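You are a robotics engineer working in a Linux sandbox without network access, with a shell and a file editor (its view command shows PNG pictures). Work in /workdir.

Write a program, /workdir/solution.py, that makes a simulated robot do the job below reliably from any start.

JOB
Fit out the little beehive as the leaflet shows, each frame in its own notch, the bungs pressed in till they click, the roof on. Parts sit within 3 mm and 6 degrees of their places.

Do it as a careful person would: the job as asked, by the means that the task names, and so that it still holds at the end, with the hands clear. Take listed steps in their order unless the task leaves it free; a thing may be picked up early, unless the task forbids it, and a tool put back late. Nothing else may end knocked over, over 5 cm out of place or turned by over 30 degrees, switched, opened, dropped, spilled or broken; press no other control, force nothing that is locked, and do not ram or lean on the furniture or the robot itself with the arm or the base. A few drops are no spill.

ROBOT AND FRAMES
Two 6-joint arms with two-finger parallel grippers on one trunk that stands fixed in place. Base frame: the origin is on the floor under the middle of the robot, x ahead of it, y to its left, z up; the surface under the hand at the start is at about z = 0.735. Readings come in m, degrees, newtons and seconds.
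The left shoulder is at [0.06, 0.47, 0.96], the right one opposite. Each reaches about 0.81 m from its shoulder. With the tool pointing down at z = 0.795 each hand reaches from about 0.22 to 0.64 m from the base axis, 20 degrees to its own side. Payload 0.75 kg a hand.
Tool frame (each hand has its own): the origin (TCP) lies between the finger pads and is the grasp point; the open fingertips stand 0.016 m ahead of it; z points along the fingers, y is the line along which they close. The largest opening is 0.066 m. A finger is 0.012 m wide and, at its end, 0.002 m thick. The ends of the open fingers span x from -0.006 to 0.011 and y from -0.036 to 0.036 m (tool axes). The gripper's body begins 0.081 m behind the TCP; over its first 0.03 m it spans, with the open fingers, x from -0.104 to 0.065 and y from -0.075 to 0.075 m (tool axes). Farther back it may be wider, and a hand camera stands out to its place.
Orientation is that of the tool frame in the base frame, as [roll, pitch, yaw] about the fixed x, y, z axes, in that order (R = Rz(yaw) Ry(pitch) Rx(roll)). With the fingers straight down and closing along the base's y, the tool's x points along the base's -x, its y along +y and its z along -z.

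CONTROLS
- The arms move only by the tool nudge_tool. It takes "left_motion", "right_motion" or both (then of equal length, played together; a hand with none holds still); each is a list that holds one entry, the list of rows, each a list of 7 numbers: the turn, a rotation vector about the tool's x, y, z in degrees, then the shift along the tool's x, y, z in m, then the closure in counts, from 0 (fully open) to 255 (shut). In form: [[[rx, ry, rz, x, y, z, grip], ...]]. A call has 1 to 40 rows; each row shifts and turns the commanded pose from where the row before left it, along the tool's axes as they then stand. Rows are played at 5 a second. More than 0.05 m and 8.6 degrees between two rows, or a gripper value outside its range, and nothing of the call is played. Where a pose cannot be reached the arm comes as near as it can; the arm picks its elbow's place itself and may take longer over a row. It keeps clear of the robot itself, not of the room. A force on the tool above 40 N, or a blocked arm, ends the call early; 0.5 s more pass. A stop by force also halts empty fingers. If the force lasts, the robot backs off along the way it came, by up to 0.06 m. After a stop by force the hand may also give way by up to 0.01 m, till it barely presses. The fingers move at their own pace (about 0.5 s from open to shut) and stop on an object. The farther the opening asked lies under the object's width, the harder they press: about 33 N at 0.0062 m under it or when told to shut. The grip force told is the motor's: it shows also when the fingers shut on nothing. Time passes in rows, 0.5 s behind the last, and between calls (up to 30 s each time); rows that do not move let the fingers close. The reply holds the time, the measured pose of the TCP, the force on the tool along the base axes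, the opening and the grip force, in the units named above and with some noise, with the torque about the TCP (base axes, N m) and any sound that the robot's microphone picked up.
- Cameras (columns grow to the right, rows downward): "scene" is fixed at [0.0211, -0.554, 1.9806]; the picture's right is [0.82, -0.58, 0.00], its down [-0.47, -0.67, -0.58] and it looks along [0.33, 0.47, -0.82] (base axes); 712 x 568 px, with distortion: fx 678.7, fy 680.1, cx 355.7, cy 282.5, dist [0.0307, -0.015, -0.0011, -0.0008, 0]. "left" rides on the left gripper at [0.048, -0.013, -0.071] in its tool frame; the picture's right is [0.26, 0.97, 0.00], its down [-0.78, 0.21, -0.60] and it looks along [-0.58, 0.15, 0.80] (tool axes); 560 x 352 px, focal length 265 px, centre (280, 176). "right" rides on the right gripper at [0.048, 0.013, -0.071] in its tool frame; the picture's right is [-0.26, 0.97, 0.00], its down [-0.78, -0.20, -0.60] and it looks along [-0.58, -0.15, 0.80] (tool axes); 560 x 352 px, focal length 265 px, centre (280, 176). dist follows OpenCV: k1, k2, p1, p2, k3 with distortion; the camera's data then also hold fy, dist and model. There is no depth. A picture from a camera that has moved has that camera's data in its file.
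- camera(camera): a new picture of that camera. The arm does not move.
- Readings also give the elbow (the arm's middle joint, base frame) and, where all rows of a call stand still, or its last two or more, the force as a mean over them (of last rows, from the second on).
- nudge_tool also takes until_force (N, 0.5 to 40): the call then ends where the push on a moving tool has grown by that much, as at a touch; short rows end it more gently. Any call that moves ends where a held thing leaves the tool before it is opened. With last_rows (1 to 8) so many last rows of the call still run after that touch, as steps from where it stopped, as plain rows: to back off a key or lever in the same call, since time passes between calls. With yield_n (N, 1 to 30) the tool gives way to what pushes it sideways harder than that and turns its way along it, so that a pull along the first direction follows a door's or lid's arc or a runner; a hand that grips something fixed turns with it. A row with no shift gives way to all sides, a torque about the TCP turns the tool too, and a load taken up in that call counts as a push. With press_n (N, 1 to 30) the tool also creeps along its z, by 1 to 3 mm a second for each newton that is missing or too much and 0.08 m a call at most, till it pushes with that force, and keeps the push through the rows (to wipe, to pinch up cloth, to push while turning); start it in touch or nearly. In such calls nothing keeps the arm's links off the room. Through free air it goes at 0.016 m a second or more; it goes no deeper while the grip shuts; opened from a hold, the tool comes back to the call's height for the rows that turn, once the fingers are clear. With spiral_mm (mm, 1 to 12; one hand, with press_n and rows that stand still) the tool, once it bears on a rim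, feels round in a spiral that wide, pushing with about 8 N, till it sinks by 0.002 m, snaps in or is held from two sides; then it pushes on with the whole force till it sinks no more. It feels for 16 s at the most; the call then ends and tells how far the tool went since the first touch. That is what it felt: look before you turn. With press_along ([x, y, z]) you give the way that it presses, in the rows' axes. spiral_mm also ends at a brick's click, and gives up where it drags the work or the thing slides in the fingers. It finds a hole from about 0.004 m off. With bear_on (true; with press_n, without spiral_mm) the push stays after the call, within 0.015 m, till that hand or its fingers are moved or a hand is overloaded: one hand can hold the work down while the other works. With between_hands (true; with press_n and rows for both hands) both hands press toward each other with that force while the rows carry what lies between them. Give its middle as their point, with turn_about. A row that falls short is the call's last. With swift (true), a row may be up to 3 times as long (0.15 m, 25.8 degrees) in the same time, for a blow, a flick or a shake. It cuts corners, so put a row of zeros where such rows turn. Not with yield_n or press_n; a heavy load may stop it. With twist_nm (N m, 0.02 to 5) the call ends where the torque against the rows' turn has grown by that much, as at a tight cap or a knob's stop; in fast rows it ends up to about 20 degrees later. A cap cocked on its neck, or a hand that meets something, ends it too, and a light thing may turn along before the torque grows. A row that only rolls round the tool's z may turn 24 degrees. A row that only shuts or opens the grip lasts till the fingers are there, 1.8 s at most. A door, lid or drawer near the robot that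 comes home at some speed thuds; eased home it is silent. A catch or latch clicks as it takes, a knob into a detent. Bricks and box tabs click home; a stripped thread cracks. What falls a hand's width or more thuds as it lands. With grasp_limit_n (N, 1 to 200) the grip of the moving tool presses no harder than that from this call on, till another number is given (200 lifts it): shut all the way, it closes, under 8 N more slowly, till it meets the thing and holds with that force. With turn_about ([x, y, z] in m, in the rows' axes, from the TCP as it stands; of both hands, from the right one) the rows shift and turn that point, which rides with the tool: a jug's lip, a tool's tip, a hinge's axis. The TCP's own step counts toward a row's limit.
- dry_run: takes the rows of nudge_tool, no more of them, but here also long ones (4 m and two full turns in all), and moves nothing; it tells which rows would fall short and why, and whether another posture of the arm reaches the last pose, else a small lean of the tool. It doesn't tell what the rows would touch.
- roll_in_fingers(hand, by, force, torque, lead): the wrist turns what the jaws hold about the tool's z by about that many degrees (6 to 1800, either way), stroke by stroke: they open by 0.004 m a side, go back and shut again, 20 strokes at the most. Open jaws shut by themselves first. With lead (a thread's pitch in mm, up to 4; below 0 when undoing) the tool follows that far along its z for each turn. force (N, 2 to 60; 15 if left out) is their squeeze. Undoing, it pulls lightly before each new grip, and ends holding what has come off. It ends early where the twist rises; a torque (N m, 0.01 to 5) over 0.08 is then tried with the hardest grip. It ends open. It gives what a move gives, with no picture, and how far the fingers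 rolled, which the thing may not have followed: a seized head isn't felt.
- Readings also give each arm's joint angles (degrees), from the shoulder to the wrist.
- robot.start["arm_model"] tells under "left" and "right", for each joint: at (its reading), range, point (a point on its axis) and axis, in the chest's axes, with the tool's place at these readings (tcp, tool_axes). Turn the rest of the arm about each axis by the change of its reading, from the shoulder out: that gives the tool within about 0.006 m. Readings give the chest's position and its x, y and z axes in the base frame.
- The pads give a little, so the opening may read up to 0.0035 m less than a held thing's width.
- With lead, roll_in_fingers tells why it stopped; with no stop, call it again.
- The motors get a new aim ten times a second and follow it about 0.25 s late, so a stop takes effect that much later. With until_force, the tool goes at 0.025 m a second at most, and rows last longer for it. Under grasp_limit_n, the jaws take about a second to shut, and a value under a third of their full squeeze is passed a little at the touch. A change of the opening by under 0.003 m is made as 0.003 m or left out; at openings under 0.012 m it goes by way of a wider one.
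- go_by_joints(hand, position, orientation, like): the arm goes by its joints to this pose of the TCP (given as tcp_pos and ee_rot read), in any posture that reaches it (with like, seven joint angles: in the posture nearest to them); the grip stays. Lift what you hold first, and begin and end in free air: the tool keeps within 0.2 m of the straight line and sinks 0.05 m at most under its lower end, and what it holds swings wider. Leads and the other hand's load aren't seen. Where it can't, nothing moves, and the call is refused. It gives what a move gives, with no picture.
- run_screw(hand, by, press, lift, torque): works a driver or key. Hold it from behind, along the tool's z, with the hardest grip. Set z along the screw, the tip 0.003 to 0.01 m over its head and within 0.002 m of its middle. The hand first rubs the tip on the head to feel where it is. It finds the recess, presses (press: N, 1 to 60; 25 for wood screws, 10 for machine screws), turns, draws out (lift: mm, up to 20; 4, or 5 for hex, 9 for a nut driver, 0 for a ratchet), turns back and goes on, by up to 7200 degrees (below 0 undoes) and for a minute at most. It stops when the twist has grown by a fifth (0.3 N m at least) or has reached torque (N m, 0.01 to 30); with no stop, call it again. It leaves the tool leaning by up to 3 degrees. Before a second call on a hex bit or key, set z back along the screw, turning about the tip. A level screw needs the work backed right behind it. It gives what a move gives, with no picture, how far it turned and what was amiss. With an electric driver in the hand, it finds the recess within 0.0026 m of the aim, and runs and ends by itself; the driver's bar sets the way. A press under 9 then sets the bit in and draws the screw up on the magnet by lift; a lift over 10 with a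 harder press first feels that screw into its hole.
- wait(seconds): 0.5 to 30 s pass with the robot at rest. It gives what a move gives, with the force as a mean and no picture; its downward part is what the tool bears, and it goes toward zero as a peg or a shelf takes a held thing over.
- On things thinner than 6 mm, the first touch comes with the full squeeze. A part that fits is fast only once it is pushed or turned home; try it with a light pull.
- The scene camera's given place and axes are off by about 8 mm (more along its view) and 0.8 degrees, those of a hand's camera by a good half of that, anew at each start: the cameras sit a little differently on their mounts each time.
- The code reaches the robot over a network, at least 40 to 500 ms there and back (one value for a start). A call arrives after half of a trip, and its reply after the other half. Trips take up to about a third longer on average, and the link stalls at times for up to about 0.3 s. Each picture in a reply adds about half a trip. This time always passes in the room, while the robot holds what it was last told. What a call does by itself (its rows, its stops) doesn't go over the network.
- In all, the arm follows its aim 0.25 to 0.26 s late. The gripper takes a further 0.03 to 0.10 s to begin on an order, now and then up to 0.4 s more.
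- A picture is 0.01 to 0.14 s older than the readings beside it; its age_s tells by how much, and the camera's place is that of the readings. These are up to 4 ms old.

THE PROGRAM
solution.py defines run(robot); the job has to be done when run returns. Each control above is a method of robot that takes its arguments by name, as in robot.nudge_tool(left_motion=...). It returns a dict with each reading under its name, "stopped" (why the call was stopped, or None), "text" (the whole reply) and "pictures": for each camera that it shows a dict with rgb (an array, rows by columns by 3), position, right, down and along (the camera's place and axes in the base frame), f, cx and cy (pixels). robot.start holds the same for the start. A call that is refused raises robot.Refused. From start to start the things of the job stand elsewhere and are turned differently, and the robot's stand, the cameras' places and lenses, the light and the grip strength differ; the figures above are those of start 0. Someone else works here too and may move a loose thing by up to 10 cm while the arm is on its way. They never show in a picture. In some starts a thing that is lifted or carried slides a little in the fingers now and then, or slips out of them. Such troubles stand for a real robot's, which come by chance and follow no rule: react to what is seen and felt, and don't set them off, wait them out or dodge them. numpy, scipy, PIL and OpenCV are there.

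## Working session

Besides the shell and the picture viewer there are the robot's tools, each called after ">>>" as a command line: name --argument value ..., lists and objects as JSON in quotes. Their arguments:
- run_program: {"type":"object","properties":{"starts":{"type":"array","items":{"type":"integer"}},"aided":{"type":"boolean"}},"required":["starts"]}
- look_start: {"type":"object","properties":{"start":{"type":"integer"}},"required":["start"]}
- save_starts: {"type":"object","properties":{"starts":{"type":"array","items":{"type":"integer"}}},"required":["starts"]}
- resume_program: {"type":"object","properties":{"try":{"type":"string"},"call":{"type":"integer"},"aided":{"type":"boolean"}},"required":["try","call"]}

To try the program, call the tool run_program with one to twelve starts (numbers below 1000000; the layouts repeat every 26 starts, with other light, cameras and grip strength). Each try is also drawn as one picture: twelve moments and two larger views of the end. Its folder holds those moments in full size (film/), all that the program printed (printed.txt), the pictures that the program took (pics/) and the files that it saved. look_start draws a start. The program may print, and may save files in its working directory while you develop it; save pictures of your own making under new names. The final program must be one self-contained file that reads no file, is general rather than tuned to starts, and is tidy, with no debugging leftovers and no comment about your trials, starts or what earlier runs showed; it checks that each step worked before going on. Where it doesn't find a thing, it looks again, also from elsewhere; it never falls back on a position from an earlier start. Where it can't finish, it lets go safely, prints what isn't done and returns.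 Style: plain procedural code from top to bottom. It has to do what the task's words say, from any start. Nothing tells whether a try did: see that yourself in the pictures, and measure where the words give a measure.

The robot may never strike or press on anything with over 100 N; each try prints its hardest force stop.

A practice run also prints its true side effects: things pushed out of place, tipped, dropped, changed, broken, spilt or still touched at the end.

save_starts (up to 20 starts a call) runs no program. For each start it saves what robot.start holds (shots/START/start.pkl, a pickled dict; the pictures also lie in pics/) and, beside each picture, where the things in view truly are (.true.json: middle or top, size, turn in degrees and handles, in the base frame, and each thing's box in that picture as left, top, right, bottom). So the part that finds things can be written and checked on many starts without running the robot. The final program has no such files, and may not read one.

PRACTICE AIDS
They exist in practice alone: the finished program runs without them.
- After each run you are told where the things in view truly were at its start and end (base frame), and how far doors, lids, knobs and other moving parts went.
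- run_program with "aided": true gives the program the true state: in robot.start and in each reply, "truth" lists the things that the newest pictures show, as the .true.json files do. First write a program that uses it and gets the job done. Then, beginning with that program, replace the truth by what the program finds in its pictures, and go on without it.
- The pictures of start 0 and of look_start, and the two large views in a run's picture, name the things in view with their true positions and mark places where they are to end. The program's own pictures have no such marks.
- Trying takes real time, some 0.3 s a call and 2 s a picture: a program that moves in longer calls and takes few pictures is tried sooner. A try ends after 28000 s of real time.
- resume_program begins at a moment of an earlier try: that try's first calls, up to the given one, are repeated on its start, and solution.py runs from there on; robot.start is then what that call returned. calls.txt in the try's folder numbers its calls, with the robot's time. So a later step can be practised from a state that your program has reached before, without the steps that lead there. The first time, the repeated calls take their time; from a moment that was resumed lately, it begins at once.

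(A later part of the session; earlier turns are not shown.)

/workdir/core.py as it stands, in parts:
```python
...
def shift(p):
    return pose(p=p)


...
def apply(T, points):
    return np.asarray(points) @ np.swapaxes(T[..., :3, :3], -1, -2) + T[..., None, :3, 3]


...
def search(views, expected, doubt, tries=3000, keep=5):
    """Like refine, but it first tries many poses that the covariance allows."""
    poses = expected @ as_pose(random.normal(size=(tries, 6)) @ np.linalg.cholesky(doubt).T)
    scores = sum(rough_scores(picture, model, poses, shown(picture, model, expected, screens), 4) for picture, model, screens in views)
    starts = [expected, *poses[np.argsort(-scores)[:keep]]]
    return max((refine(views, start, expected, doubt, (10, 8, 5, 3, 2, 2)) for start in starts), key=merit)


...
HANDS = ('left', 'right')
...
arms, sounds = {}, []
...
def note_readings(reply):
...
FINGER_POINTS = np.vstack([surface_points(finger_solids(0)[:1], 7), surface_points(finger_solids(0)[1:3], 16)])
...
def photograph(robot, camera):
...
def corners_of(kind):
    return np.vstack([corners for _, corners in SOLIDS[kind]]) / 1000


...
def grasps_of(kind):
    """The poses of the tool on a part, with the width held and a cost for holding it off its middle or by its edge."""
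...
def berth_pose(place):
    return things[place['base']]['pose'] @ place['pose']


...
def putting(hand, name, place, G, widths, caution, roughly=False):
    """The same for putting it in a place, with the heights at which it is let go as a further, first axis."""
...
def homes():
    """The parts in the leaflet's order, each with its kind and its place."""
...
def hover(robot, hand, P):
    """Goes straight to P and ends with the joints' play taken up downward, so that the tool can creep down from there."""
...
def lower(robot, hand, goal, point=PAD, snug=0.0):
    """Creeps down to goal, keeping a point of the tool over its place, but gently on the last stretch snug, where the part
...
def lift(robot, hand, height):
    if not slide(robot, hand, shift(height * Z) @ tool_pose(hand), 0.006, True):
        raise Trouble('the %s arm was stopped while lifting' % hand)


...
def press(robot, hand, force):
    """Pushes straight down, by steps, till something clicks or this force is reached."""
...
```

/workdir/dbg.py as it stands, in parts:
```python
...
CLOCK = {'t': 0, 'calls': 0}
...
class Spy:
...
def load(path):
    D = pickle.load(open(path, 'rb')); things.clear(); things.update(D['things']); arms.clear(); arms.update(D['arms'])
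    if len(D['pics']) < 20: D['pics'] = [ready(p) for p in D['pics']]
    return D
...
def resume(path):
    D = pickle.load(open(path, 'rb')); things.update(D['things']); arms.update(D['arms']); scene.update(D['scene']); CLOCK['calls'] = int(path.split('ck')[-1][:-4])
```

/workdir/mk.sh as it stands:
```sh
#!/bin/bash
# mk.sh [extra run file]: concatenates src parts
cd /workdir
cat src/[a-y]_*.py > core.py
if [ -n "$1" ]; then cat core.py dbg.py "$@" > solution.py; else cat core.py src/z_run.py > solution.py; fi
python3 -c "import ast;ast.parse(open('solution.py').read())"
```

>>> run_program --starts '[3,0,2,9]' --aided true

```text
start 3: the program ran to its end; ended at 1767 s after 955 calls; force stops 0; side effects: none; picture: runs/034_start3/film.png
truly, at the start (base frame, m): mating hive box middle [0.526, -0.035, 0.802], turned -90.0 degrees; honey frame middle [0.633, 0.308, 0.785], turned -90.0 degrees; foundation frame middle [0.633, 0.152, 0.785], turned -90.0 degrees; brood frame middle [0.633, 0.36, 0.785], turned -90.0 degrees; foundation frame middle [0.633, 0.204, 0.785], turned -90.0 degrees; honey frame middle [0.633, 0.256, 0.785], turned -90.0 degrees; queen excluder middle [0.455, -0.22, 0.787], turned -90.0 degrees; frame feeder middle [0.455, -0.285, 0.786], turned -90.0 degrees; landing board middle [0.42, -0.472, 0.754], turned 135.0 degrees; entrance block middle [0.49, -0.42, 0.766], turned -90.0 degrees; crown board middle [0.467, 0.26, 0.759], turned -90.0 degrees; hive roof middle [0.703, -0.379, 0.773], turned -6.0 degrees; feed hole bung middle [0.496, -0.362, 0.755], turned -2.0 degrees; feed hole bung middle [0.296, -0.459, 0.746], turned -33.0 degrees; hive parts board middle [0.545, -0.035, 0.745], turned -90.0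 degrees
truly, at the end (base frame, m): mating hive box middle [0.527, -0.034, 0.802], turned -90.0 degrees; landing board middle [0.451, -0.035, 0.766], turned -89.0 degrees; entrance block middle [0.484, -0.035, 0.788], turned 90.0 degrees; hive roof middle [0.555, -0.033, 0.884], turned 91.0 degrees
Trying again: the first bung is no longer there.
The hive is fitted out.

start 0: the program ran to its end; ended at 1972 s after 1009 calls; force stops 0; side effects: none; picture: runs/034_start0/film.png
truly, at the start (base frame, m): mating hive box middle [0.522, 0.114, 0.802], turned -90.0 degrees; honey frame middle [0.628, 0.458, 0.785], turned -90.0 degrees; foundation frame middle [0.628, 0.302, 0.785], turned -90.0 degrees; brood frame middle [0.628, 0.51, 0.785], turned -90.0 degrees; foundation frame middle [0.628, 0.354, 0.785], turned -90.0 degrees; honey frame middle [0.628, 0.406, 0.785], turned -90.0 degrees; queen excluder middle [0.451, -0.071, 0.787], turned -90.0 degrees; frame feeder middle [0.451, -0.136, 0.786], turned -90.0 degrees; landing board middle [0.383, -0.294, 0.754], turned -90.0 degrees; entrance block middle [0.443, -0.337, 0.747], turned -48.0 degrees; crown board middle [0.419, 0.438, 0.759], turned 44.0 degrees; hive roof middle [0.619, -0.182, 0.773], turned -90.0 degrees; feed hole bung middle [0.497, -0.242, 0.755], turned -135.0 degrees; feed hole bung middle [0.421, -0.201, 0.755], turned -90.0 degrees; hive parts board middle [0.541, 0.114, 0.745], turned -90.0 degrees
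truly, at the end (base frame, m): mating hive box middle [0.522, 0.114, 0.802], turned -89.0 degrees; landing board middle [0.447, 0.113, 0.766], turned -90.0 degrees; entrance block middle [0.479, 0.114, 0.788], turned 90.0 degrees; hive roof middle [0.552, 0.113, 0.884], turned 90.0 degrees
The hive is fitted out.

start 2: the program ran to its end; ended at 1815 s after 918 calls; force stops 0; side effects: none; picture: runs/034_start2/film.png
truly, at the start (base frame, m): mating hive box middle [0.51, -0.002, 0.802], turned -91.0 degrees; honey frame middle [0.62, 0.339, 0.785], turned -91.0 degrees; foundation frame middle [0.618, 0.183, 0.785], turned -91.0 degrees; brood frame middle [0.62, 0.391, 0.785], turned -91.0 degrees; foundation frame middle [0.619, 0.235, 0.785], turned -91.0 degrees; honey frame middle [0.619, 0.287, 0.785], turned -91.0 degrees; queen excluder middle [0.437, -0.187, 0.787], turned -91.0 degrees; frame feeder middle [0.436, -0.252, 0.786], turned -91.0 degrees; landing board middle [0.336, -0.392, 0.751], turned -173.0 degrees; entrance block middle [0.47, -0.387, 0.766], turned -91.0 degrees; crown board middle [0.397, 0.31, 0.759], turned -50.0 degrees; hive roof middle [0.604, -0.3, 0.773], turned -91.0 degrees; feed hole bung middle [0.32, -0.117, 0.746], turned 165.0 degrees; feed hole bung middle [0.44, -0.322, 0.755], turned -113.0 degrees; hive parts board middle [0.529, -0.003, 0.745], turned -91.0 degrees
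truly, at the end (base frame, m): mating hive box middle [0.51, -0.002, 0.802], turned -90.0 degrees; landing board middle [0.434, -0.002, 0.766], turned -89.0 degrees; entrance block middle [0.467, -0.002, 0.788], turned 90.0 degrees; hive roof middle [0.541, -0.001, 0.884], turned -90.0 degrees
The hive is fitted out.

start 9: the program ran to its end; ended at 1758 s after 837 calls; force stops 0; side effects: none; picture: runs/034_start9/film.png
truly, at the start (base frame, m): mating hive box middle [0.517, 0.006, 0.802], turned -90.0 degrees; honey frame middle [0.626, 0.348, 0.785], turned -90.0 degrees; foundation frame middle [0.625, 0.192, 0.785], turned -90.0 degrees; brood frame middle [0.626, 0.4, 0.785], turned -90.0 degrees; foundation frame middle [0.625, 0.244, 0.785], turned -90.0 degrees; honey frame middle [0.626, 0.296, 0.785], turned -90.0 degrees; queen excluder middle [0.445, -0.179, 0.787], turned -90.0 degrees; frame feeder middle [0.445, -0.244, 0.786], turned -90.0 degrees; landing board middle [0.37, -0.424, 0.754], turned 155.0 degrees; entrance block middle [0.479, -0.379, 0.766], turned -90.0 degrees; crown board middle [0.398, 0.269, 0.756], turned -5.0 degrees; hive roof middle [0.613, -0.292, 0.773], turned -90.0 degrees; feed hole bung middle [0.474, -0.309, 0.755], turned -90.0 degrees; feed hole bung middle [0.414, -0.309, 0.755], turned -90.0 degrees; hive parts board middle [0.536, 0.006, 0.745], turned -90.0 degrees
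truly, at the end (base frame, m): mating hive box middle [0.52, 0.007, 0.802], turned -92.0 degrees; landing board middle [0.444, 0.01, 0.766], turned -92.0 degrees; entrance block middle [0.477, 0.009, 0.788], turned 88.0 degrees; hive roof middle [0.55, 0.005, 0.884], turned -92.0 degrees
The hive is fitted out.
```

```bash
cd /workdir; ls runs/034_start3/pics | head -5; cat > ev.py <<'EOF'
# per-run summary: troubles, attempts, own misses and (aided) true misses
import sys,re,glob,pickle,os,numpy as np
np.set_printoptions(precision=1,suppress=True,linewidth=220)
PL={'entrance block':[(-72.55,0,788)],'landing board':[(-105,0,765.6)],'honey frame':[(0,97,814.2),(0,-39,814.2)],'foundation frame':[(0,63,814.2),(0,-5,814.2)],'brood frame':[(0,29,814.2)],'queen excluder':[(0,-66,811.2)],'frame feeder':[(0,-95,812.9)],'crown board':[(0,0,871.8)],'feed hole bung':[(0,69.5,871),(0,-69.5,871)],'hive roof':[(0,0,883)]}
for d in sorted(sum((glob.glob('runs/'+a+'*') for a in sys.argv[1:]),[])):
    L=open(d+'/notes.txt').read().split('\n')
    print('==',d,L[-2][:14])
    print('  attempts',' '.join('%s:%s'%(re.search(r'seated (.*) drop',l).group(1).replace(' ','')[:7],l.split()[-1]) for l in L if ' seated ' in l),'| presses',sum('] press' in l for l in L))
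    for l in L:
        if re.search('TROUBLE|STOP|GONE|NOT FOUND|HIVE MOVED',l): print('  ',l[:130])
    M={}
    for l in L:
        m=re.search(r'MISS (.*) \[(.*)\] (.*)',l)
        if m: M[m.group(1)]=(np.array(m.group(2).split(),float),float(m.group(3)))
    print('  own ',' '.join('%s %.1f/%.0f'%(k.replace(' ','')[:7],np.linalg.norm(v[0]),v[1]) for k,v in M.items() if 'bung' not in k))
    if not os.path.exists(d+'/log.pkl'): continue
    last={}
    for p in pickle.load(open(d+'/log.pkl','rb'))['pics']:
        h=[t for t in p['truth'] or [] if t['name']=='mating hive box']
        if not h: continue
        a=np.radians(h[0]['yaw']+90); R=np.array([[np.cos(a),np.sin(a),0],[-np.sin(a),np.cos(a),0],[0,0,1]])
        for t in p['truth']:
            for k,place in enumerate(PL.get(t['name'],[])):
                e=R@(np.array(t['centre'])-[*h[0]['centre'][:2],0])*1000-[29.1,0,0]-place
                if np.linalg.norm(e)<15: last[t['name'][:7]+str(k)]=(e,t['tilt'],(t['yaw']-h[0]['yaw']+90)%180-90)
    if last: print('  true',' '.join('%s %.1f/%d/%d'%(k,np.linalg.norm(e),t,y*('feed h' not in k))+(str(e) if np.linalg.norm(e)>2.2 else '') for k,(e,t,y) in last.items()))
EOF
python3 ev.py 034
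```

```text
000_left.json
000_left.png
000_right.json
000_right.png
000_scene.json
== runs/034_start0 [1008 1962s] M
  attempts entranc:0 entranc:0 landing:0 landing:1 frame5:0 frame4:0 frame3:0 frame2:0 frame1:0 queenex:0 feeder:0 crownbo:0 firstbu:0 firstbu:0 secondb:0 roof:0 roof:0 roof:3 | presses 4
   [385 806s] HIVE MOVED [ 0.8 -0.5  0.   0.   0.   0.2]
   [513 1010s] HIVE MOVED [1.  0.2 0.  0.  0.  0.3]
   [583 1140s] HIVE MOVED [-0.8 -0.1  0.   0.   0.  -0.2]
   [902 1810s] HIVE MOVED [-0.5  0.2  0.   0.   0.   0.4]
  own  entranc 0.9/1 landing 1.0/0 frame5 1.3/1 frame4 0.7/1 frame3 0.2/1 frame2 1.1/1 frame1 2.2/4 queenex 1.2/0 feeder 2.5/1 crownbo 1.3/0 roof 2.5/1
  true entranc0 0.9/0/-1 landing0 1.0/0/-1 honey f1 0.6/0/0 foundat1 1.0/0/0 brood f0 1.5/0/0 foundat0 1.1/0/0 honey f0 1.7/0/0 queen e0 0.9/0/0 frame f0 0.9/0/0 crown b0 1.2/0/0 feed ho0 1.3/4/0 feed ho1 1.9/4/0 hive ro0 2.0/0/-1
== runs/034_start2 [916 1803s] MI
  attempts entranc:0 landing:0 frame5:0 frame4:0 frame3:0 frame2:0 frame1:0 queenex:0 feeder:0 crownbo:0 firstbu:0 secondb:0 roof:0 roof:0 roof:0 roof:0 | presses 4
   [436 861s] HIVE MOVED [0.8 0.2 0.  0.  0.  0.3]
  own  entranc 1.0/0 landing 0.3/1 frame5 0.6/0 frame4 1.0/0 frame3 1.0/0 frame2 0.5/0 frame1 1.3/1 queenex 0.9/0 feeder 1.8/0 crownbo 1.6/0 roof 2.2/0
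  true entranc0 0.5/0/0 landing0 0.4/0/1 honey f1 1.5/0/0 foundat1 0.9/0/0 brood f0 1.0/0/0 foundat0 0.9/0/0 honey f0 1.4/0/0 queen e0 1.0/0/0 frame f0 0.9/0/0 crown b0 0.2/0/0 feed ho0 1.1/2/0 feed ho1 1.1/1/0 hive ro0 2.4/0/0[1.9 1.  1. ]
== runs/034_start3 [953 1757s] MI
  attempts entranc:0 landing:1 frame5:0 frame5:0 frame4:0 frame4:0 frame3:1 frame2:0 frame1:0 queenex:0 feeder:0 crownbo:0 crownbo:0 firstbu:0 secondb:0 roof:2 | presses 5
   [515 1003s] HIVE MOVED [1.  0.2 0.  0.  0.  0.1]
   [715 1367s] TROUBLE the first bung is no longer there
  own  entranc 0.6/0 landing 0.8/1 frame5 0.5/1 frame4 0.4/1 frame3 1.3/0 frame2 1.7/0 frame1 2.0/2 queenex 1.2/0 feeder 1.9/1 crownbo 1.0/0 roof 2.4/0
  true entranc0 1.1/0/0 landing0 1.1/0/1 honey f1 0.9/0/0 foundat1 0.9/0/0 brood f0 1.0/0/0 foundat0 1.4/0/0 honey f0 1.4/0/0 queen e0 1.4/0/0 frame f0 0.9/0/0 crown b0 0.2/0/0 feed ho0 1.6/3/0 feed ho1 1.1/4/0 hive ro0 1.8/0/1
== runs/034_start9 [836 1749s] MI
  attempts entranc:0 landing:0 frame5:0 frame4:1 frame3:1 frame2:0 frame1:0 queenex:0 feeder:1 crownbo:0 firstbu:0 secondb:0 roof:0 roof:0 | presses 3
   [629 1277s] HIVE MOVED [ 1.9  0.7  0.   0.   0.  -1.3]
   [788 1626s] HIVE MOVED [ 0.9  0.3  0.   0.   0.  -0.2]
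  own  entranc 0.7/1 landing 0.6/0 frame5 0.4/0 frame4 1.8/1 frame3 0.9/1 frame2 1.5/1 frame1 1.2/1 queenex 0.7/0 feeder 1.5/0 crownbo 0.7/0 roof 1.9/0
  true entranc0 0.6/0/0 landing0 0.6/0/0 honey f1 1.0/0/0 foundat1 1.1/0/0 brood f0 0.2/0/0 foundat0 0.7/0/0 honey f0 1.2/0/0 queen e0 1.0/0/0 frame f0 0.3/0/0 crown b0 1.0/0/0 feed ho0 2.4/5/0[-1.6  1.5  1. ] feed ho1 1.4/0/0 hive ro0 1.7/0/0
```

View /workdir/runs/034_start9/film.png

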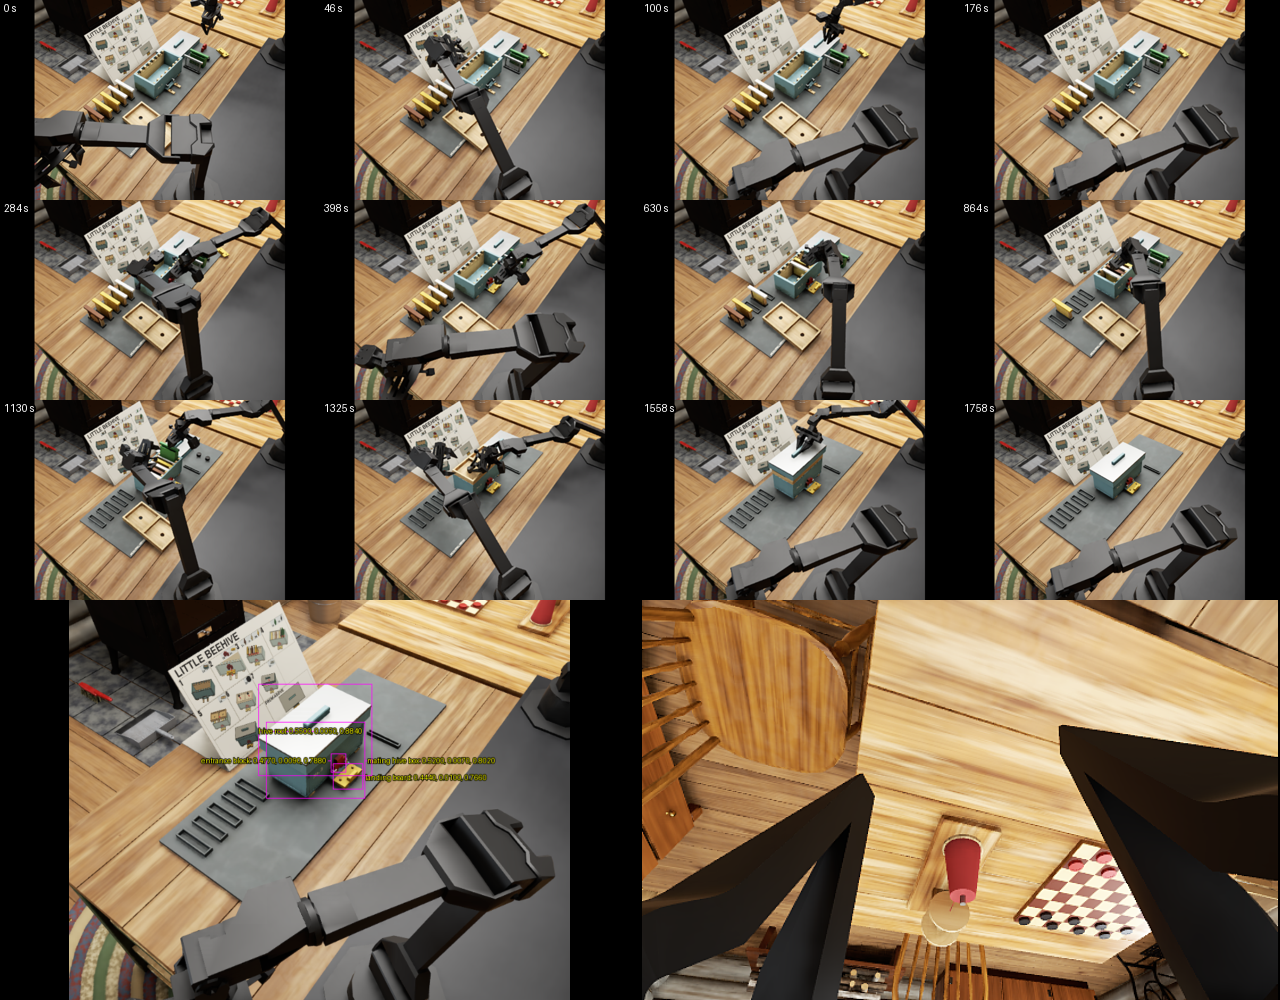

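```bash
cd /workdir && awk '/PLAN roof/{f=1} f' runs/034_start2/notes.txt | cut -c1-250 | head -64
```

```text
[734 1430s] PLAN roof right 3.023 (1, 0) [ 604.9 -318.8  796.7  179.8  -49.9   89.3] True
[737 1442s] before roof score 0.74 n 303 strain 1.1 at [ 605.5 -307.3  743.7    0.2   -0.2  179.5] [-0.3 -0.4 -0.8  0.1 -0.3  0.4] opening 0.038
   lower 0.8 -0.9 -11.9 r0.3 o0 f2 | 2.7 -0.9 -5.4 r1.0 o0 f3 | -0.7 0.1 -3.5 r0.7 o1 f3 | -0.5 0.2 -2.0 r0.8 o2 f2 | -0.3 0.3 -1.4 r0.9 o3 f3 | -0.3 -0.0 -0.1 r0.9 o3 f3 (6)
[744 1450s] closed 0.0156 0.016
[746 1452s] held roof 1 score 0.67 n 254 [-0.3  0.   0.6  0.7  0.4 -0. ] width 15.6 
[747 1458s] watch 120 [ 315.1   21.3 1015.  -132.6   -2.1  -96.9]
[751 1473s] base score 0.66 n 317 strain 0.0 [ 0.  -0.2  0.1 -0.  -0.  -0. ]
[751 1473s] base score 0.00 n 0 strain 0.0 [0. 0. 0. 0. 0. 0.]
[751 1473s] held roof 1 score 0.73 n 626 [ 0.   0.4 -0.4 -1.   0.2 -1.3] width 15.6 
   lower 3.0 0.9 -42.3 r0.9 o0 f0 | 1.4 1.4 -36.5 r1.0 o0 f-1 | -0.5 0.0 -7.6 r1.0 o3 f2 | -0.4 -0.1 -5.1 r1.0 o3 f-1 | -0.6 -0.8 -5.2 r1.0 o6 f1 | -1.1 -1.0 -5.0 r0.8 o9 f4 | -1.6 -1.2 -4.5 r0.7 o12 f5 | -1.9 -2.0 -3.4 r0.3 o14 f11 (17)
[770 1490s] base score 0.69 n 247 strain 0.1 [ 0.4  0.1  0.2  0.  -0.1 -0. ]
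[770 1490s] base score 0.00 n 0 strain 0.0 [0. 0. 0. 0. 0. 0.]
[770 1490s] held roof 1 score 0.70 n 501 [-0.8  0.3  0.3 -1.1  0.  -0.3] width 15.6 
[770 1490s] gate 0.033 end -0.002 left 3.4 heights -1.8 2.0 [-3.1 -1.5  0.1  0.3  0.9 -0.5]
[770 1490s] seated roof drop 0 attempt 0
[775 1511s] hive 2 score 0.66 n 184 [ 0.1  0.4 -0.1  0.   0.   0.2]
[775 1511s] confirm roof score 0.60 n 745 strain 2.6 at [544.7  -9.  854.1   0.6  -0.6 178.8]
[775 1511s] MISS roof [3.9  1.06 0.26] 1.328
[778 1529s] hive 2 score 0.72 n 213 [-0.2 -0.1 -0.  -0.   0.   0. ]
[778 1529s] confirm roof score 0.68 n 780 strain 3.8 at [543.5  -7.1 854.1  -0.1  -0.3 179.3]
[778 1529s] MISS roof [2.54 2.64 0.33] 0.5855
[778 1529s] PLAN roof right 2.75 (1, 0) [ 543.6  -18.4  906.4 -179.5  -50.1   89. ] True
[781 1540s] before roof score 0.68 n 303 strain 1.3 at [542.3  -7.3 854.5  -0.1  -0.1 179.5] [1.2 0.3 0.3 0.  0.2 0.2] opening 0.038
   lower -0.5 -0.8 -17.3 r0.5 o0 f2 | -0.2 -0.3 -12.9 r0.4 o0 f4 | 0.8 -0.1 -7.0 r0.1 o0 f2 | 1.3 0.2 -1.3 r0.6 o0 f1 | 0.5 -0.7 -0.9 r0.2 o1 f2 | 0.4 -0.6 -0.8 r0.2 o3 f2 | 0.1 0.3 0.1 r0.4 o3 f3 (7)
[789 1550s] closed 0.0155 0.016
[791 1552s] held roof 1 score 0.62 n 252 [ 0.2 -0.  -0.1  0.1  0.2  0.1] width 15.6 
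[792 1554s] watch 120 [ 342.8  -35.  1006.6 -136.4   16.6  -92.2]
[796 1572s] base score 0.72 n 354 strain 1.0 [ 0.5 -0.8 -0.5 -0.1 -0.  -0.2]
[796 1572s] base score 0.00 n 0 strain 0.0 [0. 0. 0. 0. 0. 0.]
[796 1572s] held roof 1 score 0.78 n 546 [ 0.6  0.3 -0.5 -1.  -0.2 -1.3] width 15.6 
   lower 0.0 0.5 -46.5 r0.1 o0 f-0 | 0.0 0.1 -43.0 r0.2 o1 f0 | 0.2 -0.6 -7.3 r1.1 o3 f0 | 0.0 -1.0 -6.4 r1.0 o5 f2 | -0.1 -1.0 -6.2 r1.0 o8 f2 | -0.8 -1.1 -5.6 r0.8 o10 f5 | -0.8 -1.2 -4.4 r0.9 o12 f5 | -1.0 -1.7 -3.5 r0.6 o14 f6 (19)
[817 1591s] base score 0.70 n 258 strain 0.7 [ 0.7 -0.9 -0.1 -0.1 -0.  -0.2]
[817 1591s] base score 0.00 n 0 strain 0.0 [0. 0. 0. 0. 0. 0.]
[817 1591s] held roof 1 score 0.54 n 620 [-0.1 -0.5  0.1  0.1  0.4  0.3] width 15.6 
[817 1591s] gate 0.033 end -0.002 left 3.5 heights 0.7 2.2 [-0.4 -2.1  1.5 -0.2 -0.3  0.5]
[817 1591s] seated roof drop 0 attempt 0
[824 1619s] hive 2 score 0.68 n 200 [-0.  -0.5  0.  -0.   0.   0. ]
[824 1619s] confirm roof score 0.69 n 769 strain 2.3 at [543.4  -6.9 854.3  -0.2  -0.2 179.8]
[824 1619s] MISS roof [2.35 2.74 0.49] 0.2868
[826 1622s] hive 2 score 0.69 n 161 [ 0.6  0.   0.1 -0.  -0.   0. ]
[826 1622s] confirm roof score 0.74 n 703 strain 0.6 at [543.3  -7.8 854.2  -0.3  -0.2 179.9]
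[826 1622s] MISS roof [2.27 1.85 0.45] 0.3368
[826 1622s] PLAN roof right 2.747 (1, 0) [ 543.4  -19.3  906.5 -179.7  -50.3   89.7] True
[829 1634s] before roof score 0.71 n 303 strain 1.0 at [ 542.2   -7.5  854.5   -0.1   -0.1 -179.9] [ 1.1 -0.3  0.2  0.1  0.1  0.2] opening 0.038
   lower -0.1 -0.0 -15.8 r0.5 o0 f2 | -0.0 0.7 -11.5 r0.3 o0 f3 | 0.2 0.1 -6.3 r0.2 o0 f3 | 0.3 0.4 -2.4 r0.4 o0 f0 | 0.6 0.5 0.9 r0.6 o0 f2 (5)
[835 1641s] closed 0.0156 0.016
[837 1643s] held roof 1 score 0.64 n 250 [ 1.5  0.4 -1.  -0.4  0.3 -0.8] width 15.6 
[838 1645s] watch 120 [ 250.5  -35.6 1015.3 -130.7   23.   -94.7]
[842 1661s] base score 0.70 n 322 strain 0.7 [ 1.1 -0.1  0.8 -0.  -0.1  0.1]
[842 1661s] base score 0.00 n 0 strain 0.0 [0. 0. 0. 0. 0. 0.]
[842 1661s] held roof 1 score 0.86 n 495 [-1.3  0.6  0.6 -1.2 -0.  -0.7] width 15.6 
   lower 2.9 1.5 -41.1 r1.0 o0 f-2 | 0.3 1.1 -38.3 r0.9 o1 f-2 | 0.3 0.1 -11.1 r1.2 o6 f-1 | 0.2 0.1 -9.8 r1.2 o7 f0 | 0.3 -0.0 -6.5 r1.3 o7 f1 | -0.3 -0.9 -5.3 r1.1 o9 f2 | -1.2 -1.1 -4.9 r0.9 o11 f4 | -2.0 -1.7 -2.9 r0.6 o12 f7 (18)
[862 1679s] base score 0.69 n 240 strain 0.2 [ 0.4 -0.1 -0.1 -0.  -0.  -0.1]
[862 1679s] base score 0.00 n 0 strain 0.0 [0. 0. 0. 0. 0. 0.]
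[862 1679s] held roof 1 score 0.87 n 507 [ 0.5  0.3 -0.6 -0.8  0.6 -0.9] width 15.7 
[862 1679s] gate 0.033 end -0.002 left 2.9 heights -0.1 3.7 [-3.4 -2.1  1.8 -0.1  1.2  0.3]
[862 1679s] seated roof drop 0 attempt 0
[869 1708s] hive 2 score 0.82 n 132 [ 0.3 -0.   0.   0.  -0.  -0.1]
[869 1708s] confirm roof score 0.71 n 802 strain 2.5 at [543.5  -6.9 854.7  -0.2   0.1 179.7]
[869 1708s] MISS roof [2.32 2.78 0.91] 0.2298
[871 1712s] hive 2 score 0.68 n 251 [ 0.  -0.5 -0.1 -0.   0.  -0.2]
[871 1712s] confirm roof score 0.76 n 699 strain 2.7 at [541.9  -7.8 855.7   0.   -0.2 180. ]
[871 1712s] MISS roof [0.85 1.99 1.91] 0.2467
[871 1712s] PLAN roof right 2.741 (1, 0) [ 542.   -19.   908.  -179.8  -50.    89.8] True
```

```bash
cd /workdir && for s in 0 2 3 9; do grep "press\|bung heights\|MISS.*bung" runs/034_start$s/notes.txt | cut -c1-120; echo; done
```

```text
[735 1449s] MISS first bung [1.61 0.15 4.61] 0.6651
[735 1449s] MISS first bung [1.61 0.15 4.61] 0.6651
[750 1482s] press 12 [-1.7  6.8 13.7] None
[751 1485s] bung heights [3.31]
[763 1496s] press 24 [-3.8 -3.6 19.8] snap
[764 1498s] bung heights [3.31 3.84]
[798 1578s] MISS second bung [1.27 1.29 3.31] 0.5826
[798 1578s] MISS second bung [1.27 1.29 3.31] 0.5826
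[812 1608s] press 12 [ 3.5 -4.9 14.4] None
[813 1610s] bung heights [2.14]
[825 1622s] press 24 [ 4.6 -0.2 18.6] snap
[826 1624s] bung heights [2.14 2.51]

[635 1232s] MISS first bung [ 0.6  -0.19  4.64] 0.5222
[635 1232s] MISS first bung [ 0.6  -0.19  4.64] 0.5222
[648 1258s] press 12 [ 10.8 -11.6  18.9] None
[649 1260s] bung heights [2.78]
[688 1353s] MISS second bung [1.28 0.05 2.85] 0.5128
[688 1353s] MISS second bung [1.28 0.05 2.85] 0.5128
[702 1386s] press 12 [ 6.6  6.3 15.8] None
[703 1388s] bung heights [3.87]
[718 1403s] press 24 [ 8.2  0.5 30.4] None
[719 1405s] bung heights [3.87 2.53]
[730 1416s] press 27 [ 0.2  2.8 13.2] snap
[731 1418s] bung heights [3.87 2.53 1.35]

[752 1433s] MISS first bung [1.18 1.63 3.74] 0.3018
[752 1433s] MISS first bung [1.18 1.63 3.74] 0.3018
[767 1468s] press 12 [ 1.6 -1.6 16.6] None
[768 1470s] bung heights [4.22]
[784 1483s] press 24 [  5.1 -10.6  35.2] None
[785 1486s] bung heights [4.22 2.53]
[798 1497s] press 27 [ 4.6 -4.7 20. ] snap
[799 1499s] bung heights [4.22 2.53 0.51]
[834 1572s] MISS second bung [ 1.27 -0.24  3.23] 0.2727
[834 1572s] MISS second bung [ 1.27 -0.24  3.23] 0.2727
[846 1594s] press 12 [ 0.7 -3.3 16. ] None
[847 1596s] bung heights [4.53]
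[858 1606s] press 24 [-10.1  -3.9  15.8] snap
[859 1608s] bung heights [4.53 3.81]

[660 1349s] MISS first bung [2.52 0.89 3.88] 1.181
[660 1349s] MISS first bung [2.52 0.89 3.88] 1.181
[673 1374s] press 12 [ 1.1 -0.3 15.3] None
[674 1376s] bung heights [4.54]
[687 1390s] press 24 [-5.7 -0.1 28.4] snap
[688 1392s] bung heights [4.54 3.64]
[725 1482s] MISS second bung [1.5  0.42 3.48] 0.373
[725 1482s] MISS second bung [1.5  0.42 3.48] 0.373
[738 1513s] press 12 [11.3  7.7 19.6] snap
[739 1515s] bung heights [3.8]
```

```bash
cd /workdir; ls runs/034_start9/ck*; cat > x10.py <<'EOF'
def run(robot):
    robot = Spy(robot); resume('/workdir/runs/034_start9/ck688.pkl'); note_readings(robot.wait(seconds=.5))
    name = 'first bung'; home = [h for n, k, h in homes() if n == name][0]
    def tell(tag):
        photograph(robot, 'scene'); print(tag, [(t['name'][:5], t['centre'], t['yaw'], t['tilt']) for t in CLOCK['last']['truth'] if t['name'] in ('feed hole bung', 'crown board') and t['centre'][2] > 0.8])
    G, widths, _ = grasps_of('bung')
    options = [(hand, *putting(hand, name, home, G, widths, 0.6)) for hand in HANDS]
    hand, P, _, cost = min(options, key=lambda option: option[3].min())
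    P = P.reshape(-1, 4, 4)[cost.argmin()]
    tip = min(apply(P, FINGER_POINTS * [1, 0, 1]), key=lambda point: point[2])
    goal = shift(berth_pose(home)[:3, 3] + corners_of('bung')[:, 2].max() * Z - tip) @ P
    tell('start')
    for k in (0, 1, -1, 0):
        sounds.clear()
        spot = shift(0.007 * k * np.cross(Z, P[:3, 1])) @ goal
        hover(robot, hand, shift(0.018 * Z) @ spot)
        h = lower(robot, hand, shift(-0.002 * Z) @ spot)
        press(robot, hand, 24)
        tell('pressed %d h %.1f f %s' % (k, h * 1000, arms[hand]['force']))
        lift(robot, hand, 0.025)
        tell('   lifted')
EOF
./mk.sh x10.py
```

```text
runs/034_start9/ck127.pkl
runs/034_start9/ck184.pkl
runs/034_start9/ck260.pkl
runs/034_start9/ck332.pkl
runs/034_start9/ck395.pkl
runs/034_start9/ck455.pkl
runs/034_start9/ck519.pkl
runs/034_start9/ck53.pkl
runs/034_start9/ck591.pkl
runs/034_start9/ck629.pkl
runs/034_start9/ck688.pkl
runs/034_start9/ck739.pkl
runs/034_start9/ck91.pkl
```

>>> resume_program --try "034_start9" --call 688 --aided true

```text
start 9: the program ran to its end; ended at 1477 s after 78 calls; force stops 1, the hardest at 40 N; side effects: none; picture: runs/035_start9/film.png
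truly, at the start (base frame, m): mating hive box middle [0.517, 0.006, 0.802], turned -90.0 degrees; honey frame middle [0.626, 0.348, 0.785], turned -90.0 degrees; foundation frame middle [0.625, 0.192, 0.785], turned -90.0 degrees; brood frame middle [0.626, 0.4, 0.785], turned -90.0 degrees; foundation frame middle [0.625, 0.244, 0.785], turned -90.0 degrees; honey frame middle [0.626, 0.296, 0.785], turned -90.0 degrees; queen excluder middle [0.445, -0.179, 0.787], turned -90.0 degrees; frame feeder middle [0.445, -0.244, 0.786], turned -90.0 degrees; landing board middle [0.37, -0.424, 0.754], turned 155.0 degrees; entrance block middle [0.479, -0.379, 0.766], turned -90.0 degrees; crown board middle [0.398, 0.269, 0.756], turned -5.0 degrees; hive roof middle [0.613, -0.292, 0.773], turned -90.0 degrees; feed hole bung middle [0.474, -0.309, 0.755], turned -90.0 degrees; feed hole bung middle [0.414, -0.309, 0.755], turned -90.0 degrees; hive parts board middle [0.536, 0.006, 0.745], turned -90.0 degrees
truly, at the end (base frame, m): mating hive box middle [0.52, 0.008, 0.802], turned -92.0 degrees; honey frame middle [0.547, -0.032, 0.814], turned -92.0 degrees; entrance block middle [0.476, 0.009, 0.788], turned 88.0 degrees; crown board middle [0.55, 0.007, 0.872], turned -92.0 degrees; hive roof middle [0.613, -0.292, 0.773], turned -90.0 degrees; feed hole bung middle [0.475, -0.309, 0.755], turned -90.0 degrees; feed hole bung middle [0.552, 0.077, 0.871], turned -2.0 degrees; hive parts board middle [0.536, 0.006, 0.745], turned -90.0 degrees; beehive leaflet middle [0.82, -0.038, 0.868], turned -91.0 degrees
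start [('crown', [0.55, 0.006, 0.872], -92.0, 0), ('feed ', [0.552, 0.077, 0.872], -1.0, 5)]
pressed 0 h 3.7 f [ 1.6 -2.2 27.8] [('crown', [0.55, 0.007, 0.872], -92.0, 0), ('feed ', [0.552, 0.077, 0.872], -2.0, 3)]
   lifted [('crown', [0.55, 0.007, 0.872], -92.0, 0), ('feed ', [0.552, 0.077, 0.872], -2.0, 3)]
pressed 1 h 2.5 f [ 8.8 -5.  25.2] [('crown', [0.55, 0.007, 0.872], -92.0, 0), ('feed ', [0.552, 0.077, 0.871], -2.0, 0)]
   lifted [('crown', [0.55, 0.007, 0.872], -92.0, 0), ('feed ', [0.552, 0.077, 0.871], -2.0, 0)]
pressed -1 h 2.3 f [ 1.  -0.6 27.4] [('crown', [0.55, 0.007, 0.872], -92.0, 0), ('feed ', [0.552, 0.077, 0.871], -2.0, 0)]
   lifted [('crown', [0.55, 0.007, 0.872], -92.0, 0), ('feed ', [0.552, 0.077, 0.871], -2.0, 0)]
pressed 0 h 1.7 f [-5.4  4.5  1.5] [('crown', [0.55, 0.007, 0.872], -92.0, 0), ('feed ', [0.552, 0.077, 0.871], -2.0, 0)]
   lifted [('crown', [0.55, 0.007, 0.872], -92.0, 0), ('feed ', [0.552, 0.077, 0.871], -2.0, 0)]
```

```bash
cd /workdir && tail -12 runs/035_start9/calls.txt | cut -c1-200; cat > t55.py <<'EOF'
import sys,pickle,numpy as np
np.set_printoptions(precision=1,suppress=True,linewidth=200)
D=pickle.load(open('runs/%s/log.pkl'%sys.argv[1],'rb'))
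for l in D['log']:
    if int(sys.argv[2])<=l['call']<=int(sys.argv[3]):
        h='left' if 'left_motion' in l['k'] else 'right'; r=l['r']
        print(l['call'],h,len(l['k'][h+'_motion'][0]),np.array(r[h+'_tcp_pos'])*1000,np.array(r[h+'_ee_rot']),np.array(r[h+'_wrist_force']),r.get('heard'))
EOF
python3 t55.py 034_start9 664 688; python3 t55.py 034_start3 774 785
```

```text
755 1465.2 s nudge_tool
756 1466.5 s nudge_tool
757 1467.5 s nudge_tool
758 1468.5 s nudge_tool
759 1469.5 s nudge_tool
760 1470.5 s nudge_tool
761 1471.5 s nudge_tool
762 1472.5 s nudge_tool
763 1474.0 s nudge_tool
764 1474.3 s camera
765 1476.5 s nudge_tool
766 1476.8 s camera
664 left 1 [547.3  72.7 910.5] [179.1 -30.2  -2. ] [ 0.9 -2.   4.1] None
665 left 1 [547.2  72.6 905.8] [179.1 -30.1  -1.9] [ 1.3 -2.2  3.7] None
666 left 1 [547.   72.9 903.9] [179.1 -29.9  -1.8] [-6.1  5.6  3.4] None
667 left 1 [547.1  72.9 903.8] [179.1 -30.   -1.8] [-10.7   8.1   5.2] None
668 left 1 [548.2  72.6 903.2] [179.  -30.3  -1.7] [-6.8  6.8  5.6] None
669 left 1 [550.1  72.5 902.9] [178.7 -30.6  -1.5] [ 0.1 -1.1  7.1] None
670 left 1 [550.9  72.9 902.3] [178.6 -30.8  -1.3] [ 6.6 -8.1 13.8] None
671 left 1 [550.8  73.  902.3] [178.7 -30.8  -1.3] [ 1.3 -1.  12.8] None
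672 left 1 [550.   73.2 901.6] [178.8 -30.4  -1.2] [-3.8  5.  12.7] None
673 left 1 [549.7  73.1 901.1] [178.9 -30.2  -1.2] [ 1.1 -0.3 15.3] None
674 left 7 [549.8  71.3 925.8] [178.4 -30.   -0.8] [-0.5  0.3 -5.2] None
675 left 6 [535.4  72.5 913.6] [179.  -29.9  -0.9] [ 0.2 -0.9  2.5] None
676 left 1 [534.8  72.7 910.2] [179.  -29.9  -1.2] [ 2.3 -3.1  3.8] None
677 left 1 [534.8  71.7 906.6] [178.8 -29.9  -1.1] [ 1.2 -2.1  4.2] None
678 left 1 [534.3  72.6 902.4] [179.  -29.9  -1.4] [ 0.3 -0.7  2.6] None
679 left 1 [534.7  72.7 902.1] [179.  -30.   -1.4] [ 0.3 -2.6  5.3] None
680 left 1 [535.1  72.1 902. ] [178.9 -30.1  -1.3] [-1.3 -1.8  6.8] None
681 left 1 [535.2  72.  901.8] [179.  -30.2  -1.4] [ 1.5 -3.  11.4] None
682 left 1 [535.1  72.1 901.7] [179.2 -30.2  -1.8] [-3.8  0.7 10.7] None
683 left 1 [532.9  73.9 898.6] [179.5 -29.5  -1.6] [-4.1  0.3 16.4] None
684 left 1 [532.1  73.6 897.1] [179.5 -29.3  -1.6] [-2.4 -3.9 21.6] None
685 left 1 [532.   73.3 896.9] [179.5 -29.5  -1.7] [-2.1 -3.9 26.3] None
686 left 1 [531.9  73.2 896.8] [179.4 -29.7  -1.9] [-2.9 -1.8 27.4] None
687 left 1 [531.8  73.  896.8] [179.3 -29.8  -1.7] [-5.7 -0.1 28.4] snap
688 left 7 [535.8  77.2 924.8] [178.9 -30.1  -1.2] [-0.9 -0.4 -4.3] None
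774 left 1 [546.3  39.6 899. ] [-177.5  -34.1  -16.5] [ 3.7 -4.5  5.8] None
775 left 1 [546.4  39.8 899. ] [-177.5  -34.1  -16.5] [-8.9  9.2  3.9] None
776 left 1 [546.3  39.8 899. ] [-177.6  -34.1  -16.4] [ 0.6 -1.9  6.1] None
777 left 1 [546.4  39.9 898.8] [-177.5  -34.1  -16.3] [-2.6  1.5  9.2] None
778 left 1 [546.2  40.  898.6] [-177.5  -34.   -16.3] [-1.  -1.  11.5] None
779 left 1 [544.4  40.4 896.9] [-177.4  -33.4  -16.3] [-1.4 -1.6 15.1] None
780 left 1 [543.4  40.7 895.3] [-177.4  -33.2  -16.5] [ 3.6 -7.  22.1] None
781 left 1 [543.4  40.7 895.4] [-177.2  -33.4  -16.5] [-1.8 -1.5 21.2] None
782 left 1 [543.5  40.7 895.3] [-177.1  -33.5  -16.6] [-4.1  0.5 25.6] None
783 left 1 [543.6  40.6 895.2] [-177.1  -33.6  -16.7] [ 0.2 -5.4 30.9] None
784 left 1 [543.6  40.7 895.2] [-177.1  -33.6  -16.7] [  5.1 -10.6  35.2] None
785 left 8 [546.7  44.4 923. ] [-177.2  -33.5  -16.3] [-1.4  1.5 -4.9] None
```

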